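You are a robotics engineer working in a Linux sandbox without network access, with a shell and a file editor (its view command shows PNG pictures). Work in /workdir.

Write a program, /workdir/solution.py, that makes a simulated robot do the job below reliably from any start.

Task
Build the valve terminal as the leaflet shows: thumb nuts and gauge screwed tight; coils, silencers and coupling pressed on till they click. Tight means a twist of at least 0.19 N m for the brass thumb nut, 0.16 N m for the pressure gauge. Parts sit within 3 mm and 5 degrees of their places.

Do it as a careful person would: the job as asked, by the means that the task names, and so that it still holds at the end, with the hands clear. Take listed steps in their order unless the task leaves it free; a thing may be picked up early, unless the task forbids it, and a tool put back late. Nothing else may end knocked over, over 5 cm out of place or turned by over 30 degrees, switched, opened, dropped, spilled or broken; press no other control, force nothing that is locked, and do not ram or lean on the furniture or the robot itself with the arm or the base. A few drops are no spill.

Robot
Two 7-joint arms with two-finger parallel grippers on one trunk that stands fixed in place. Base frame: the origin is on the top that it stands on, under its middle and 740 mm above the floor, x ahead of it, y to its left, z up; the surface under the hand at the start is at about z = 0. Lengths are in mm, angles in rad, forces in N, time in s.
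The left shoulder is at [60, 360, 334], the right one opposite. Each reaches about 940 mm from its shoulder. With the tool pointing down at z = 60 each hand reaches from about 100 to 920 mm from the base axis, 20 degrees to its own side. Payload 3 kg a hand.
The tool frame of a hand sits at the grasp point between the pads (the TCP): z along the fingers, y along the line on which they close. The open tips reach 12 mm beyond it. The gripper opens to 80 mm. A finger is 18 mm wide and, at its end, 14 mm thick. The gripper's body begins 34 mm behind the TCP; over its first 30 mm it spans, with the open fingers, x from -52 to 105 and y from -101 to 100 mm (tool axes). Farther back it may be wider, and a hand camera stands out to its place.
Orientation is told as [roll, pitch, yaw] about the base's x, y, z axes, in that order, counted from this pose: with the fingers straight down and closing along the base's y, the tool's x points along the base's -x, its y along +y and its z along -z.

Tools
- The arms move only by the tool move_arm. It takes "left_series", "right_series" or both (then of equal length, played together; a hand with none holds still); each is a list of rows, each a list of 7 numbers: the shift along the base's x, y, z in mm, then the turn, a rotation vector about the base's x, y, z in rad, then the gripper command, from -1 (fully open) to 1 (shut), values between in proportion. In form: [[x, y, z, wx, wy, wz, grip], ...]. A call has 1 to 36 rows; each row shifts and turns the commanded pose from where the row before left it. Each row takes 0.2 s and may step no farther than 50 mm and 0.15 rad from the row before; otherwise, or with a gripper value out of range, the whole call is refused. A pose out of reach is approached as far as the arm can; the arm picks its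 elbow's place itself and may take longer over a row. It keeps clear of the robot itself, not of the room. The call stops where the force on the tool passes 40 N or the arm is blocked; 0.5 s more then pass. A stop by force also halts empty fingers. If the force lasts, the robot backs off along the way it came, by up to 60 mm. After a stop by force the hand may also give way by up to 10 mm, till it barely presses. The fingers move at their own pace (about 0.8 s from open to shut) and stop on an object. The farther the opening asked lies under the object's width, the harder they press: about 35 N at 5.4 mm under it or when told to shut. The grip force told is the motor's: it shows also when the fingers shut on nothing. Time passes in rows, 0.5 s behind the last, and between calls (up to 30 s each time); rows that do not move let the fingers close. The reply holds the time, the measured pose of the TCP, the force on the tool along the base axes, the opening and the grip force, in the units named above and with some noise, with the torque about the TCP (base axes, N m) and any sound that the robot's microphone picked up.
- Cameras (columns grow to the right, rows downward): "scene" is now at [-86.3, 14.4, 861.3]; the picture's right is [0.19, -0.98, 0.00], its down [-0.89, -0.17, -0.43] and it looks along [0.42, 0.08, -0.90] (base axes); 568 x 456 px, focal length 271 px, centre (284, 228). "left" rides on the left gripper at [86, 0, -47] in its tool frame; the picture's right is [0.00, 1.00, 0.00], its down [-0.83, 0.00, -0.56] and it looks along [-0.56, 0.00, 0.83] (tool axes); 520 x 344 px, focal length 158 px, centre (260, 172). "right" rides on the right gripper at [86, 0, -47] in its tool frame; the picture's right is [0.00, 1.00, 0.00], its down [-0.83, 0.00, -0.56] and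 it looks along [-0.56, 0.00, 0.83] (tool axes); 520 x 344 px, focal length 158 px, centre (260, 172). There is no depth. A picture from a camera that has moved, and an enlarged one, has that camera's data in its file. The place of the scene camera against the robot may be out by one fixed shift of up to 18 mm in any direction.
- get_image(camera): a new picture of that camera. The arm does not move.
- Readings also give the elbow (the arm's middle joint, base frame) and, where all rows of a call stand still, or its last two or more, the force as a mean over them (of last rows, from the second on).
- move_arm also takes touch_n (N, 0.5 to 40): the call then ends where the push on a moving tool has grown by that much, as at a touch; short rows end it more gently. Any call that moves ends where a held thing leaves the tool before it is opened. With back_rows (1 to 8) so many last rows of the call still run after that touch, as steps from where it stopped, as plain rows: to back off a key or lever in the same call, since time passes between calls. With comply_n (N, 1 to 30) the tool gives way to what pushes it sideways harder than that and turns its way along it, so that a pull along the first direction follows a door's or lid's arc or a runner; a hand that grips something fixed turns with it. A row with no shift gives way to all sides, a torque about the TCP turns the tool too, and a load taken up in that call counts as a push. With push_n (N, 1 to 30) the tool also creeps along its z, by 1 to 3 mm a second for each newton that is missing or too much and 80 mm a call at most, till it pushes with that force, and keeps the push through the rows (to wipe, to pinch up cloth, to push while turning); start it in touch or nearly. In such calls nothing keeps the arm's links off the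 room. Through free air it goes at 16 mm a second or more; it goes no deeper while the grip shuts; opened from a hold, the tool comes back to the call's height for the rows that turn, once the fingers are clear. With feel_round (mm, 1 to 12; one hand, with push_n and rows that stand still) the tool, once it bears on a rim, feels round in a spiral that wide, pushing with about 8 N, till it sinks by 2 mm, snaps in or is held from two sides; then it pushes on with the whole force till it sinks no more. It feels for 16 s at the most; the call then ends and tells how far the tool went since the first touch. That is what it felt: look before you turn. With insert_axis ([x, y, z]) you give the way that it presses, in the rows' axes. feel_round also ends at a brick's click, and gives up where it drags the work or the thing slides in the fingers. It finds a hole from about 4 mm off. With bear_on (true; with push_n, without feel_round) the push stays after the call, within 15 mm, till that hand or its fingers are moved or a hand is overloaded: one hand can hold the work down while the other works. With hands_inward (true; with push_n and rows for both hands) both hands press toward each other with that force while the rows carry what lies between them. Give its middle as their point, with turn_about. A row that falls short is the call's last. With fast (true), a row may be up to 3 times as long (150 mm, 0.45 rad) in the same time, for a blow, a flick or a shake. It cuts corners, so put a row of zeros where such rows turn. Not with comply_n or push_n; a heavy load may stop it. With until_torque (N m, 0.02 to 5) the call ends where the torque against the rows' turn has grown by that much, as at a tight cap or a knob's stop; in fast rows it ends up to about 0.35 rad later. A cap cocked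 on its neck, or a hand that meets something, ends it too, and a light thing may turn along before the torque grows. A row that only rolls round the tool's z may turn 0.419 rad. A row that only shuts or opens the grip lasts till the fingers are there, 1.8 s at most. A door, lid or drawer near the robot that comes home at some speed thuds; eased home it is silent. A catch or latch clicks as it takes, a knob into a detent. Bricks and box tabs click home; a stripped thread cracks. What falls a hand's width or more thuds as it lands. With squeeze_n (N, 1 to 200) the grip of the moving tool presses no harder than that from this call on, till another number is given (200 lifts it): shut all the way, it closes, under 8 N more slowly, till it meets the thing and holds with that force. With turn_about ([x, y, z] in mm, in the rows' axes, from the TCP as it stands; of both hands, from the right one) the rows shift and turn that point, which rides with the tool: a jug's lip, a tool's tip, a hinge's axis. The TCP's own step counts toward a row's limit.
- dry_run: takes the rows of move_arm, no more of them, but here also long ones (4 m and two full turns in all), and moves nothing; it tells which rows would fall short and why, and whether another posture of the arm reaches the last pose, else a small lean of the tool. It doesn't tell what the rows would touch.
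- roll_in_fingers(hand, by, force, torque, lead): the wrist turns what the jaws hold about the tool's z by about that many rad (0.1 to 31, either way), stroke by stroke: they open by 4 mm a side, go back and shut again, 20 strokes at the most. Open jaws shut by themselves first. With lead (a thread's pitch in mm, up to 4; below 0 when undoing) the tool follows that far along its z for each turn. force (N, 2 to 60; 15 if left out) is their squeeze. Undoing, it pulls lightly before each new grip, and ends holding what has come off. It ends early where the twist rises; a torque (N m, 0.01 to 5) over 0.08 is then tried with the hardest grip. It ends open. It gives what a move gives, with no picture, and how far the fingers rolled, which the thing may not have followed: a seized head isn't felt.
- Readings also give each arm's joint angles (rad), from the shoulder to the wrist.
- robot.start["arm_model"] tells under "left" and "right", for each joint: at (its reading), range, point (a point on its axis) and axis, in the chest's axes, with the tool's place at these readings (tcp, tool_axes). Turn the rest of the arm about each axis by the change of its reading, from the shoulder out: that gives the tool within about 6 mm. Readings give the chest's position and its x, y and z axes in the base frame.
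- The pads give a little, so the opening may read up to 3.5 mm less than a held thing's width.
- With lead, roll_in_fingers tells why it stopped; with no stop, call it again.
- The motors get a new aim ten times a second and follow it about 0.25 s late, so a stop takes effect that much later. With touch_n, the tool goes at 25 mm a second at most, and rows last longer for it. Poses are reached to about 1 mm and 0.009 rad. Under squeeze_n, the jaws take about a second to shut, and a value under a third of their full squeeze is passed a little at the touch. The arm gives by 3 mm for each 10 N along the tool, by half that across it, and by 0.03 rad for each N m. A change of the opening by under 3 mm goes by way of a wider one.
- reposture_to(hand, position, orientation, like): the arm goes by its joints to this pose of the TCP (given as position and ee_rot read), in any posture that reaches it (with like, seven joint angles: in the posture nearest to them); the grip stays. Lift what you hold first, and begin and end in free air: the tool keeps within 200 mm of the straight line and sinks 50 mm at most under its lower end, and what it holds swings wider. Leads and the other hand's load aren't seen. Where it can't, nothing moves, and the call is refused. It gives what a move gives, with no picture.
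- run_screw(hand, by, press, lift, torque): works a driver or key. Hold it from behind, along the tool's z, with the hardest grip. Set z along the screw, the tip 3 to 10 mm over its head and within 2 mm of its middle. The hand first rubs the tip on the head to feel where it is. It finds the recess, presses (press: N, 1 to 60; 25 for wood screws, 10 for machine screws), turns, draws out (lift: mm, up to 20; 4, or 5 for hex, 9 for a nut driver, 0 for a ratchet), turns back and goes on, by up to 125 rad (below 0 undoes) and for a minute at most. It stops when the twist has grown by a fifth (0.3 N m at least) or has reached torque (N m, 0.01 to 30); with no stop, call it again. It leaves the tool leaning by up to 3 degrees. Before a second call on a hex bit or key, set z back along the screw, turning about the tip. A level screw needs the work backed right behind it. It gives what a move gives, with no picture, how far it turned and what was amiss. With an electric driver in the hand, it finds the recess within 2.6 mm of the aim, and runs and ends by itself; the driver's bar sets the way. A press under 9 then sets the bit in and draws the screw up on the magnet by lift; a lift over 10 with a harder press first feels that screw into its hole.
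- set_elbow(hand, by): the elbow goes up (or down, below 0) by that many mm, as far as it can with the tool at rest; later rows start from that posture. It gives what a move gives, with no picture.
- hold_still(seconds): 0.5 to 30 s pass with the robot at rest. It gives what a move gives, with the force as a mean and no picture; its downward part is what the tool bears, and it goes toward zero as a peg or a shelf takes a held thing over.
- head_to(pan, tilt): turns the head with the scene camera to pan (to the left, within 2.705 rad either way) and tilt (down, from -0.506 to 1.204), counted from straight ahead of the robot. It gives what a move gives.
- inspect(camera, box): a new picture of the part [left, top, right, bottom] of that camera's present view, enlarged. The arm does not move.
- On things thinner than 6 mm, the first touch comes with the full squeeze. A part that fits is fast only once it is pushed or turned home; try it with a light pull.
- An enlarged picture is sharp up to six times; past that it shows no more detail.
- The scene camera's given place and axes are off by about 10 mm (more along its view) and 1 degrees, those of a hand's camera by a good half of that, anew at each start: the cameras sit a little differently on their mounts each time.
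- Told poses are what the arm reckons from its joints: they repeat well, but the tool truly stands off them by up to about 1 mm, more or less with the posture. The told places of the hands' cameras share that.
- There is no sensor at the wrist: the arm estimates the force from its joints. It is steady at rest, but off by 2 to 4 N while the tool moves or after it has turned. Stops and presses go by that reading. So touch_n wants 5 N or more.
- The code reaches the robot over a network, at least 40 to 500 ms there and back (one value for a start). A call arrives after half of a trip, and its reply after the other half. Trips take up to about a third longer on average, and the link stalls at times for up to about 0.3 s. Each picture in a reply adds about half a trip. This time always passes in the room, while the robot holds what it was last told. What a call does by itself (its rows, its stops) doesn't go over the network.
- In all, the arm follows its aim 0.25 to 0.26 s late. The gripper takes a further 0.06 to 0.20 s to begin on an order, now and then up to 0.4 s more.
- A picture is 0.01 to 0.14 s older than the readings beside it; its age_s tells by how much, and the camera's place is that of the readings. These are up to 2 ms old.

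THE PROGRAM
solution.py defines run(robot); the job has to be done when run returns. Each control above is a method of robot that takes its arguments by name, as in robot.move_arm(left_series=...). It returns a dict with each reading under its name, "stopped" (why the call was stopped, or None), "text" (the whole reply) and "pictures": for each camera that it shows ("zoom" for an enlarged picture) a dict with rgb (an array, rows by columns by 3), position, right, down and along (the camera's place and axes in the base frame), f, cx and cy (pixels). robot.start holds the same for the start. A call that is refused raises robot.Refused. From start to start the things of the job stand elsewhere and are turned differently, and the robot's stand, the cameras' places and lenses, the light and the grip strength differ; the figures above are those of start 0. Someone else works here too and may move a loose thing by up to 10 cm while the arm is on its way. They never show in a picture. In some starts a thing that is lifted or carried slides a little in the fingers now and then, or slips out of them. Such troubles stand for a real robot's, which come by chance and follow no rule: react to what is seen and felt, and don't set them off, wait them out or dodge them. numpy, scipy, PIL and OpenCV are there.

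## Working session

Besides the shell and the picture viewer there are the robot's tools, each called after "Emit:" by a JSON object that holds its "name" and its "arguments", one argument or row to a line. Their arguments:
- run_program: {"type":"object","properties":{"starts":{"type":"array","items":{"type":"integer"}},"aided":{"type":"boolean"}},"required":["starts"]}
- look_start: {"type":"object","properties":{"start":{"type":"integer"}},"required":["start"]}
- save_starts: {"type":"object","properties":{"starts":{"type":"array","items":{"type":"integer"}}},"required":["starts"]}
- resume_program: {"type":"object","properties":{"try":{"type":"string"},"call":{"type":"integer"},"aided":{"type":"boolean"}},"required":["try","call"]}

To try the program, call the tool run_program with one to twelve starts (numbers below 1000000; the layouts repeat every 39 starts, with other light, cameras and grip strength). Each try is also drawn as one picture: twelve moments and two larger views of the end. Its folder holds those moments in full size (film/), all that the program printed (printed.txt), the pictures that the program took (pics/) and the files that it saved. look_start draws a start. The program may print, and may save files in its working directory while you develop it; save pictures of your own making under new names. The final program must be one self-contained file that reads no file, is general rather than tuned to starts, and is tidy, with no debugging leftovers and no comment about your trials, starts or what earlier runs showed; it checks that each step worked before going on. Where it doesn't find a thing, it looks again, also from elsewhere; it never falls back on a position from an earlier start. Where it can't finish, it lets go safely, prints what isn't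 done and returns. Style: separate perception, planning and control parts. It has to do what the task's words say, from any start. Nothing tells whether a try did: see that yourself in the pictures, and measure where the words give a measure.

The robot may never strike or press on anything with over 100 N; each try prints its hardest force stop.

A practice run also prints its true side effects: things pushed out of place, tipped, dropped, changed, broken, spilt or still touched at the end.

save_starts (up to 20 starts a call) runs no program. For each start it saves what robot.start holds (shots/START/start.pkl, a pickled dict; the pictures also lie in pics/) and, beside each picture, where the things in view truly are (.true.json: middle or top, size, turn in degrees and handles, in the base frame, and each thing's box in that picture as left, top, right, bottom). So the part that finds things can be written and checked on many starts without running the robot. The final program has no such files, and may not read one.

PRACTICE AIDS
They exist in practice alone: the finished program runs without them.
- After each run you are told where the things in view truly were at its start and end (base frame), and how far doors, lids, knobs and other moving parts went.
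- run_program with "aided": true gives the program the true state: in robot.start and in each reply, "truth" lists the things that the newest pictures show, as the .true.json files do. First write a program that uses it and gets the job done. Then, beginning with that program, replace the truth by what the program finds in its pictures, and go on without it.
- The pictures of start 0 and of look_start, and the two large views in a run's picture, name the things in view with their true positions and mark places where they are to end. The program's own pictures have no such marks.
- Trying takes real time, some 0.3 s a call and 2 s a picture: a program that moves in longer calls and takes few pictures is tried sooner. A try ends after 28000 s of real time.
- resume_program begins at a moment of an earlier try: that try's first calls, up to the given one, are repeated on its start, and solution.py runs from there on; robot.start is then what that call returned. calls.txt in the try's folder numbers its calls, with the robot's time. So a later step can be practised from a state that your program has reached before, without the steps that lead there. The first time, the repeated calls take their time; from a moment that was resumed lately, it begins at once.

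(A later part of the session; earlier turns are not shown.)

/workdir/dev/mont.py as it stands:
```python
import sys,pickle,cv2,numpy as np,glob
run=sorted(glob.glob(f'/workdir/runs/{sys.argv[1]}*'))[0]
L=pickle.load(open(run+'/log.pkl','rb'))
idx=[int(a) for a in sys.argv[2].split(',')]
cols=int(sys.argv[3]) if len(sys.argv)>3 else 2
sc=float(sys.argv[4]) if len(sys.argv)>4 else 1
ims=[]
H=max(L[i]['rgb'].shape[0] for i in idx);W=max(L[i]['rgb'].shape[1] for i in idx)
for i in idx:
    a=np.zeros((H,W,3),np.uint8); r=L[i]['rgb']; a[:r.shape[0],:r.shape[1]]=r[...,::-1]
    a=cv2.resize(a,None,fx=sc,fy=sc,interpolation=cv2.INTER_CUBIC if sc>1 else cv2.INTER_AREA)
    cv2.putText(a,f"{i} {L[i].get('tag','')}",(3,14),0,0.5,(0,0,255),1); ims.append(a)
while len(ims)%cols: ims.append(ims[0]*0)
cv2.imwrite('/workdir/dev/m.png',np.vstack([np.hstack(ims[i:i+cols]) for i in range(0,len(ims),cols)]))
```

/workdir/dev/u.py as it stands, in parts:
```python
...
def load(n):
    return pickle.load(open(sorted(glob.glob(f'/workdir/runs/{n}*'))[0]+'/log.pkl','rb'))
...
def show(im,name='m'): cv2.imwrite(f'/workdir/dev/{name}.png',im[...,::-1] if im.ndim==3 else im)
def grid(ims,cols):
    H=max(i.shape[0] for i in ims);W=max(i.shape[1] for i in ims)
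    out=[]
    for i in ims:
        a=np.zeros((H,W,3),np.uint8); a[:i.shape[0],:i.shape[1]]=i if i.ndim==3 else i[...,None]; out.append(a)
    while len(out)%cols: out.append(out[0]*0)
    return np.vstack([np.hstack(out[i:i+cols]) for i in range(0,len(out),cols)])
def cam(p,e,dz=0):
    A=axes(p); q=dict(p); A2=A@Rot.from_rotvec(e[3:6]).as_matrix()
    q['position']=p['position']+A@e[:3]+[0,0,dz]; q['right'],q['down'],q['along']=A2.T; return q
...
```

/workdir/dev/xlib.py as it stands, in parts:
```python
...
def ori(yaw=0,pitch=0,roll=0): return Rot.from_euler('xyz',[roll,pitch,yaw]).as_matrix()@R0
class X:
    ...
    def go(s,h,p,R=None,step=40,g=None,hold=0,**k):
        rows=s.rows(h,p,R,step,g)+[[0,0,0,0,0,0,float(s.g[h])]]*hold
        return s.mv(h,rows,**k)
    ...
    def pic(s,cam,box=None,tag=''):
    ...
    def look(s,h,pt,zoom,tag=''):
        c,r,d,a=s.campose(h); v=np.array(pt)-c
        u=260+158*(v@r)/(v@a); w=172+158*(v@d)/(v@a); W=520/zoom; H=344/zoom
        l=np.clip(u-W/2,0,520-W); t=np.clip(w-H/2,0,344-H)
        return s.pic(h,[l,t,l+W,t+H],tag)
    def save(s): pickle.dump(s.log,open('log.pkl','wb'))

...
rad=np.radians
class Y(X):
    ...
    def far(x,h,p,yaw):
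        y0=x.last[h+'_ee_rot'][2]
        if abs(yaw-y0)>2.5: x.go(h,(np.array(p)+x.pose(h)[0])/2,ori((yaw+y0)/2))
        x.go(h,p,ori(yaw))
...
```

View /workdir/dev/m.png

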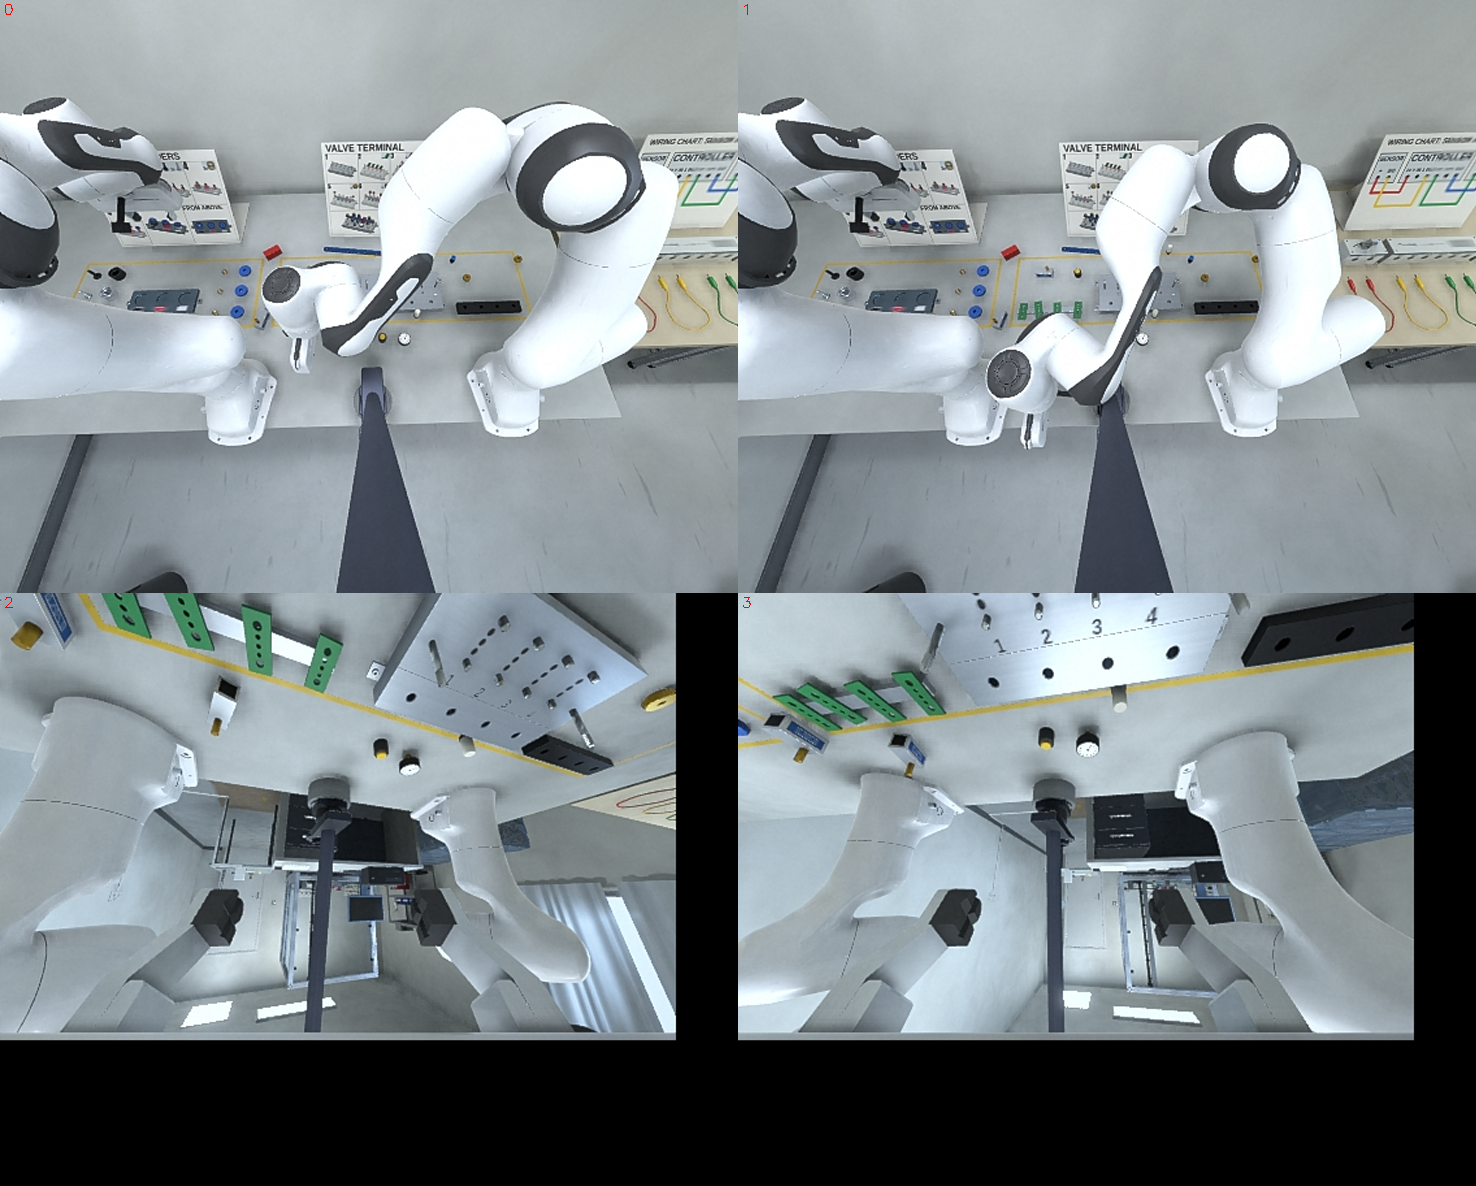

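```bash
cd /workdir
cat dev/xlib.py > solution.py; cat >> solution.py <<'E'
def run(robot):
    import os
    sys.stdout=open('out.txt','w'); print(os.cpu_count(),os.getcwd())
    t=time.process_time(); a=np.random.rand(200000); [np.sin(a) for i in range(100)]; print(time.process_time()-t)
    x=Y(robot); h='right'
    def mosaic(tag):
        for j in range(2):
            for i in range(3): x.pic(h,[173*i,114*j,173*i+173,114*j+114],tag)
    try:
        x.go('left',[330,630,320],ori(0.7))
        for n,c,yaws,zoom in [('nut',(379,-118,8),(0.3,1.6),6),('coupling',(331,-222,17),(0.2,-1.2),6),('sil',(470,-285,22),(0,1.4),6),('bar',(455,-222,4),(0,1.4),5),('gauge',(150,-127,17),(2.2,3.4),6),('valve',(216,9,22),(2.7,1.3),4),('plate',(280,303,12),(1.6,0.6),5),('coil',(467,251,14),(0.4,1.8),6)]:
            for yaw,d,z in ((yaws[0],50,62 if n not in('gauge','valve','plate','coil','nut') else 98),(yaws[1],-30,100)):
                p=np.array(c)-d*np.array([np.cos(yaw),np.sin(yaw),0])
                x.far(h,[*p[:2],130],yaw); x.go(h,[*p[:2],z],ori(yaw),hold=3); x.look(h,c,zoom,n); x.go(h,[*p[:2],130],ori(yaw))
        for p,yaw in (([400,200,280],1.3),([420,50,280],0),([420,-300,280],0.3),([400,-500,280],-1),([330,-100,250],2.6),([300,100,200],3.6)):
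            x.far(h,p,yaw); x.go(h,p,ori(yaw),hold=2); mosaic('mosaic')
    finally: x.save(); sys.stdout.flush()
E
python3 -c "
import time,numpy as np
t=time.process_time(); a=np.random.rand(200000); [np.sin(a) for i in range(100)]; print(time.process_time()-t)"
```

```text
0.32874950199999997
```

Emit:
{"name": "run_program", "arguments": {
  "starts": [0],
  "aided": true
}}

```text
start 0: the program ran to its end; ended at 111 s after 114 calls; force stops 0; side effects: none; picture: runs/009_start0/film.png
truly, at the start (base frame, mm): seal plate middle [280.0, 303.0, 12.0], turned -83.0 degrees; solenoid valve middle [216.0, 9.0, 26.0], turned -21.0 degrees; seal plate middle [274.0, 363.0, 12.0], turned -96.0 degrees; solenoid valve middle [423.0, 148.0, 26.0], turned 143.0 degrees; seal plate middle [277.0, 408.0, 12.0], turned -88.0 degrees; blanking block middle [547.0, 404.0, 14.0], turned -99.0 degrees; seal plate middle [284.0, 463.0, 12.0], turned -87.0 degrees; solenoid valve middle [398.0, 501.0, 26.0], turned -82.0 degrees; clamp bar middle [555.0, -171.0, 4.0], turned 27.0 degrees; brass thumb nut middle [461.0, 31.0, 8.0], turned -10.0 degrees; brass thumb nut middle [379.0, -118.0, 8.0], turned 164.0 degrees; valve coil middle [467.0, 251.0, 14.0], turned -45.0 degrees; valve coil middle [190.0, 92.0, 14.0], turned 84.0 degrees; valve coil middle [398.0, 354.0, 14.0], turned -144.0 degrees; pressure gauge middle [150.0, -127.0, 17.0], turned 122.0 degrees; silencer middle [95.0, -226.0, 23.0], turned 143.0 degrees
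truly, at the end (base frame, mm): seal plate middle [280.0, 303.0, 12.0], turned -83.0 degrees; solenoid valve middle [216.0, 9.0, 26.0], turned -21.0 degrees; seal plate middle [274.0, 363.0, 12.0], turned -96.0 degrees; solenoid valve middle [423.0, 148.0, 26.0], turned 143.0 degrees; seal plate middle [277.0, 408.0, 12.0], turned -88.0 degrees; blanking block middle [547.0, 404.0, 14.0], turned -99.0 degrees; solenoid valve middle [398.0, 501.0, 26.0], turned -82.0 degrees; clamp bar middle [555.0, -171.0, 4.0], turned 27.0 degrees; brass thumb nut middle [461.0, 31.0, 8.0], turned -10.0 degrees; brass thumb nut middle [379.0, -118.0, 8.0], turned 164.0 degrees; valve coil middle [467.0, 251.0, 14.0], turned -45.0 degrees; valve coil middle [190.0, 92.0, 14.0], turned 84.0 degrees; valve coil middle [398.0, 354.0, 14.0], turned -144.0 degrees; pressure gauge middle [150.0, -127.0, 17.0], turned 122.0 degrees; silencer middle [95.0, -226.0, 23.0], turned 143.0 degrees; silencer middle [483.0, -272.0, 23.0], turned -7.0 degrees
```

```bash
cd /workdir; head -2 runs/009*/out.txt; grep -c reach runs/009*/out.txt; python3 dev/mont.py 009 0,1,2,3,4,5,6,7,8,9,10,11,12,13,14,15 4 0.7
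```

```text
2 /workdir/runs/009_start0
0.356616825
15
```

View /workdir/dev/m.png

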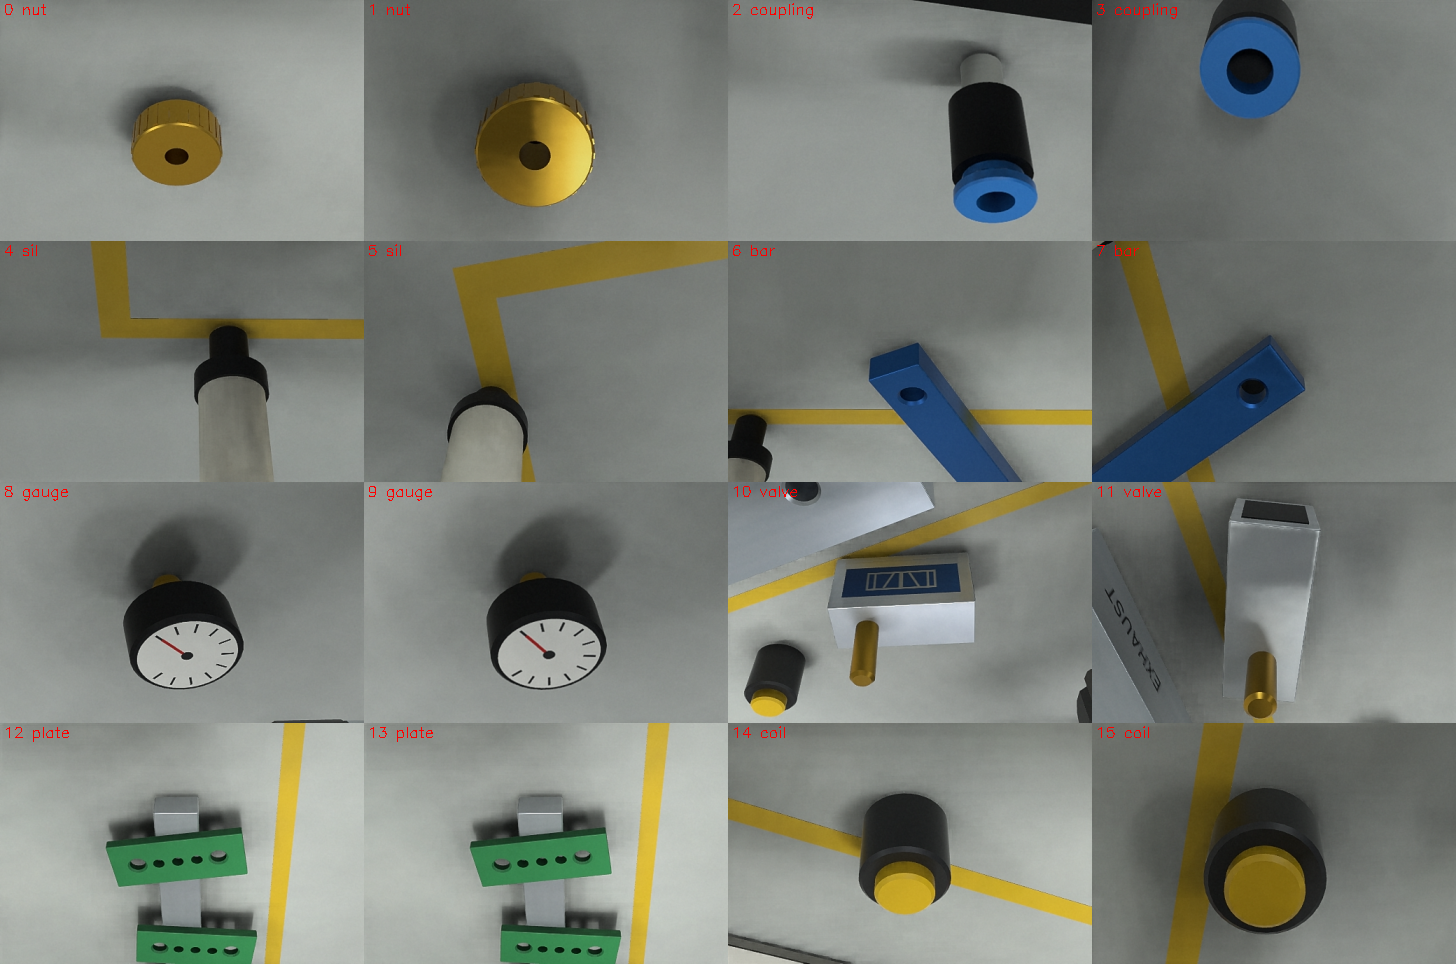

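```bash
cd /workdir/dev; grep reach ../runs/009*/out.txt | sed -E 's/F \[.*False//; s/right hand out of reach, approached as far as the arm can//' | cut -c1-200| awk 'NR%2==1'; cat >> u.py <<'E'
def stitch(ps):
    q=dict(ps[0]); z=q['f']/158
    W=int(round(ps[0]['cx']-ps[-1]['cx']))+520; H=int(round(ps[0]['cy']-ps[-1]['cy']))+344
    im=np.zeros((H,W,3),np.uint8)
    for p in ps:
        x=int(round(q['cx']-p['cx']));y=int(round(q['cy']-p['cy'])); im[y:y+344,x:x+520]=p['rgb']
    q['rgb']=im; return q
E
cat > t6.py <<'E'
from u import *
L=load('009'); e=np.load('cal0r.npy')
C=[cam(p,e,28-e[8]) for p in L]
for p in L[16:22]: print(p['box'],p['f'],p['cx'],p['cy'],p['position'])
Ms=[stitch(C[i:i+6]) for i in range(16,52,6)]
show(grid([cv2.resize(m['rgb'],None,fx=0.5,fy=0.5,interpolation=cv2.INTER_AREA) for m in Ms],2))
E
python3 t6.py
```

```text
r [285.3, -229.2, 129.6] [-0.003, 0.004, 0.236]  [': row 11 (row 11: joint 4 at its end (1 is at the shoulder); short by 4.0 mm and 0.035 rad)'] n=11 real=4.5 sim=3.4
r [242.6, -172.8, 130.0] [0.002, -0.009, 2.023]  [': row 7 (row 7: joint 4 at its end (1 is at the shoulder); short by 28.0 mm and 0.087 rad)'] n=8 real=3.8 sim=2.4
r [237.1, -170.5, 128.3] [0.002, -0.003, 2.038]  [': row 1 (row 1: joint 4 at its end (1 is at the shoulder); short by 27.0 mm and 0.07 rad)'] n=2 real=2.5 sim=1.3
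r [228.8, -165.1, 127.0] [0.009, 0.002, 2.166]  [': row 1 (row 1: joint 4 at its end (1 is at the shoulder); short by 7.0 mm and 0.07 rad)'] n=13 real=1.7 sim=0.8
r [243.6, -82.4, 128.5] [0.009, 0.002, 2.478]  [": row 3 (row 3: the arm would meet the robot's body; short by 34.0 mm and 0.105 rad)"] n=4 real=2.0 sim=1.1
r [272.5, 218.4, 129.2] [-0.005, 0.005, 1.552]  [': row 1 (row 1: the arm would meet the other arm; short by 23.0 mm and 0.017 rad)'] n=5 real=1.1 sim=0.9
r [272.5, 218.4, 129.3] [-0.005, 0.005, 1.552]  [': row 1 (row 1: the arm would meet the other arm; short by 13.0 mm and 0.122 rad)'] n=8 real=1.5 sim=0.7
r [272.5, 218.4, 129.3] [-0.005, 0.005, 1.552]  [': row 1 (row 1: the arm would meet the other arm; short by 13.0 mm and 0.122 rad)'] n=8 real=1.4 sim=0.9
[0, 0, 173, 114] 475.0 781.5 517.0 [378.6 117.6 327.2]
[173, 0, 346, 114] 475.0 261.5 517.0 [378.5 117.6 327.2]
[346, 0, 519, 114] 475.0 -258.5 517.0 [378.5 117.6 327.2]
[0, 114, 173, 228] 475.0 781.5 175.0 [378.5 117.6 327.2]
[173, 114, 346, 228] 475.0 261.5 175.0 [378.5 117.6 327.1]
[346, 114, 519, 228] 475.0 -258.5 175.0 [378.5 117.6 327.1]
```

View /workdir/dev/m.png

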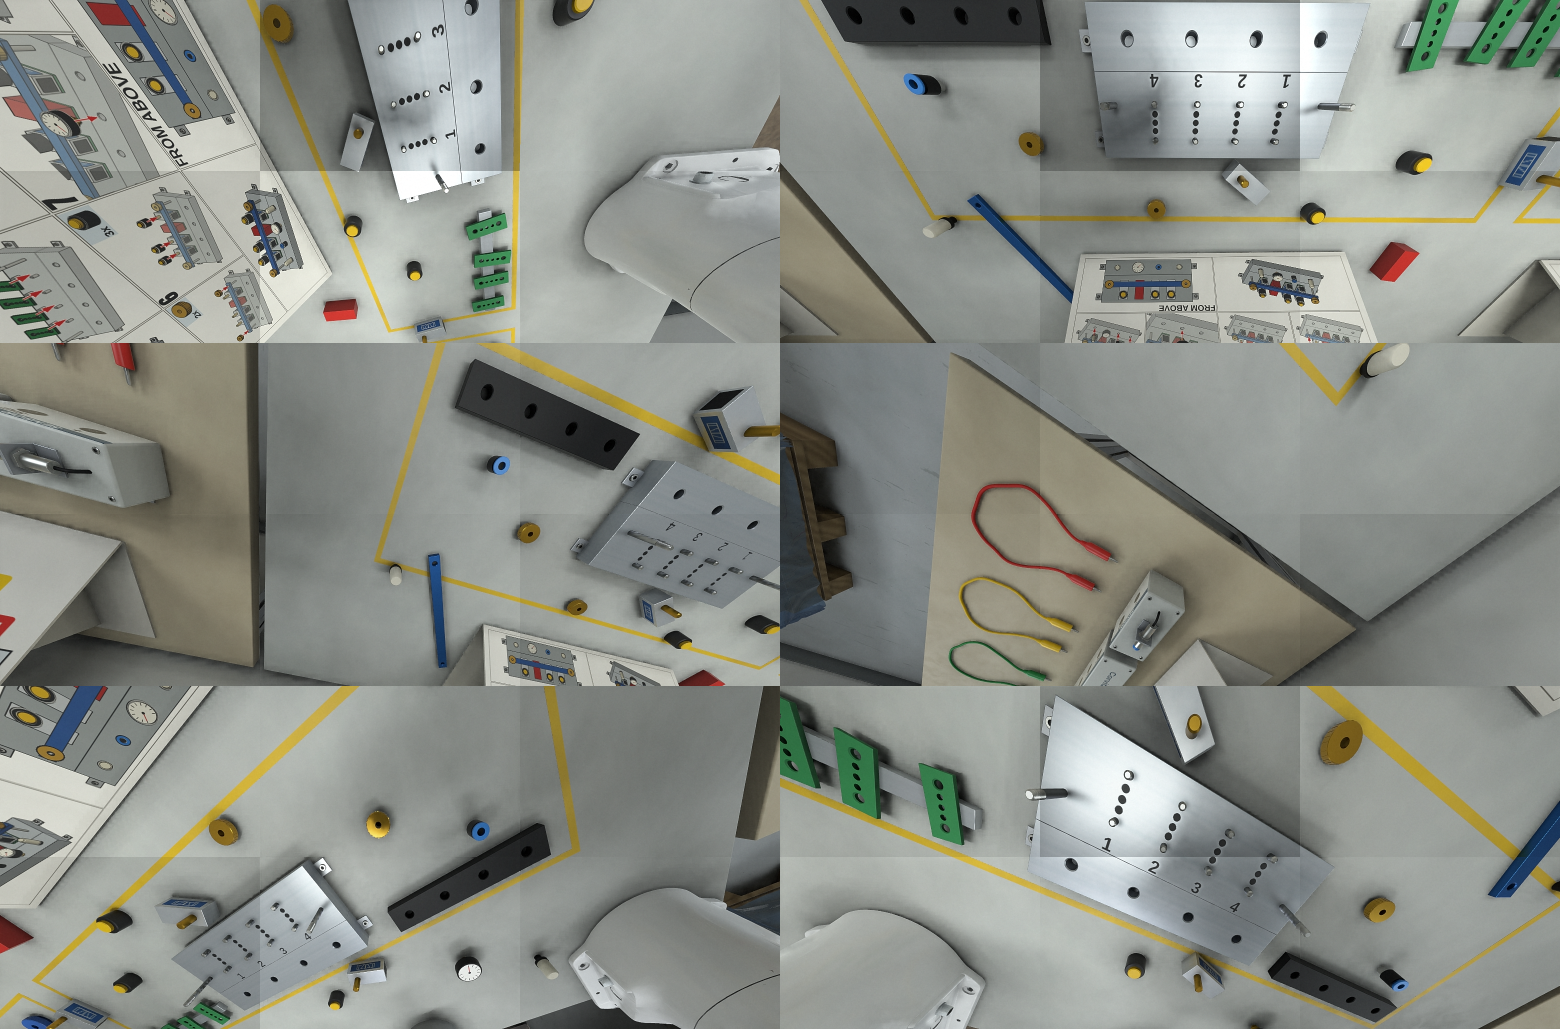

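```bash
cd /workdir && ls -la . dev runs shots | head -120
```

```text
.:
total 40
drwxr-xr-x  7 agent agent 4096 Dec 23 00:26 .
drwxr-xr-x 22 root  root  4096 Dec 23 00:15 ..
drwxr-xr-x  2 agent agent 4096 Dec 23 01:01 dev
drwxr-xr-x  2 agent agent 4096 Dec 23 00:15 pics
drwxr-xr-x 12 agent agent 4096 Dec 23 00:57 runs
drwxr-xr-x 22 agent agent 4096 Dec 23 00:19 shots
-rw-r--r--  1 agent agent 5068 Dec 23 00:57 solution.py
drwxr-xr-x  3 agent agent 4096 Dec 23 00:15 start0

dev:
total 11784
drwxr-xr-x 2 agent agent    4096 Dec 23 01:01 .
drwxr-xr-x 7 agent agent    4096 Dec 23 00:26 ..
-rw-r--r-- 1 agent agent     232 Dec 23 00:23 cal0r.npy
-rw-r--r-- 1 agent agent    1920 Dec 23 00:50 kin0.py
-rw-r--r-- 1 agent agent 2167823 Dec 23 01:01 m.png
-rw-r--r-- 1 agent agent     798 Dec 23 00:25 mont.py
-rw-r--r-- 1 agent agent   32101 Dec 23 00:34 o.txt
-rw-r--r-- 1 agent agent     902 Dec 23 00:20 ov.py
-rw-r--r-- 1 agent agent 2879583 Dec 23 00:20 ov0.png
-rw-r--r-- 1 agent agent 2978013 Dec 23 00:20 ov12.png
-rw-r--r-- 1 agent agent 1018376 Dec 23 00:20 ov18.png
-rw-r--r-- 1 agent agent 2915388 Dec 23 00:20 ov6.png
-rw-r--r-- 1 agent agent     340 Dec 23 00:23 t1.py
-rw-r--r-- 1 agent agent    1966 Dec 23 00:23 t2.py
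-rw-r--r-- 1 agent agent     720 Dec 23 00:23 t3.py
-rw-r--r-- 1 agent agent     235 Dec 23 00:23 t4.py
-rw-r--r-- 1 agent agent    6099 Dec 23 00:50 t5.py
-rw-r--r-- 1 agent agent     301 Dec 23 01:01 t6.py
-rw-r--r-- 1 agent agent    2935 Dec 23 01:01 u.py
-rw-r--r-- 1 agent agent    3764 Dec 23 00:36 xlib.py

runs:
total 48
drwxr-xr-x 12 agent agent 4096 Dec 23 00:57 .
drwxr-xr-x  7 agent agent 4096 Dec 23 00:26 ..
drwxr-xr-x  3 agent agent 4096 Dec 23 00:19 002_start1
drwxr-xr-x  4 agent agent 4096 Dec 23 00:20 003_start0
drwxr-xr-x  4 agent agent 4096 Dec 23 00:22 004_start0
drwxr-xr-x  4 agent agent 4096 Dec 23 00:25 005_start1
drwxr-xr-x  4 agent agent 4096 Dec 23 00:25 005_start11
drwxr-xr-x  4 agent agent 4096 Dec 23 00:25 005_start8
drwxr-xr-x  4 agent agent 4096 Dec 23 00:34 006_start3
drwxr-xr-x  4 agent agent 4096 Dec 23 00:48 007_start3
drwxr-xr-x  4 agent agent 4096 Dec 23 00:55 008_start3
drwxr-xr-x  4 agent agent 4096 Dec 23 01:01 009_start0

shots:
total 88
drwxr-xr-x 22 agent agent 4096 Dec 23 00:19 .
drwxr-xr-x  7 agent agent 4096 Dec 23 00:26 ..
drwxr-xr-x  3 agent agent 4096 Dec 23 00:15 0
drwxr-xr-x  3 agent agent 4096 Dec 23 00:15 1
drwxr-xr-x  3 agent agent 4096 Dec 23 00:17 10
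drwxr-xr-x  3 agent agent 4096 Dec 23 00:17 11
drwxr-xr-x  3 agent agent 4096 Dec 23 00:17 12
drwxr-xr-x  3 agent agent 4096 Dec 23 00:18 13
drwxr-xr-x  3 agent agent 4096 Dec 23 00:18 14
drwxr-xr-x  3 agent agent 4096 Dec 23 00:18 15
drwxr-xr-x  3 agent agent 4096 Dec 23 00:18 16
drwxr-xr-x  3 agent agent 4096 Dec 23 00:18 17
drwxr-xr-x  3 agent agent 4096 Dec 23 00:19 18
drwxr-xr-x  3 agent agent 4096 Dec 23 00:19 19
drwxr-xr-x  3 agent agent 4096 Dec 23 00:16 2
drwxr-xr-x  3 agent agent 4096 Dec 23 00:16 3
drwxr-xr-x  3 agent agent 4096 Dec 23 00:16 4
drwxr-xr-x  3 agent agent 4096 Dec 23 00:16 5
drwxr-xr-x  3 agent agent 4096 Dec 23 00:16 6
drwxr-xr-x  3 agent agent 4096 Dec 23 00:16 7
drwxr-xr-x  3 agent agent 4096 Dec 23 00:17 8
drwxr-xr-x  3 agent agent 4096 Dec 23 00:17 9
```

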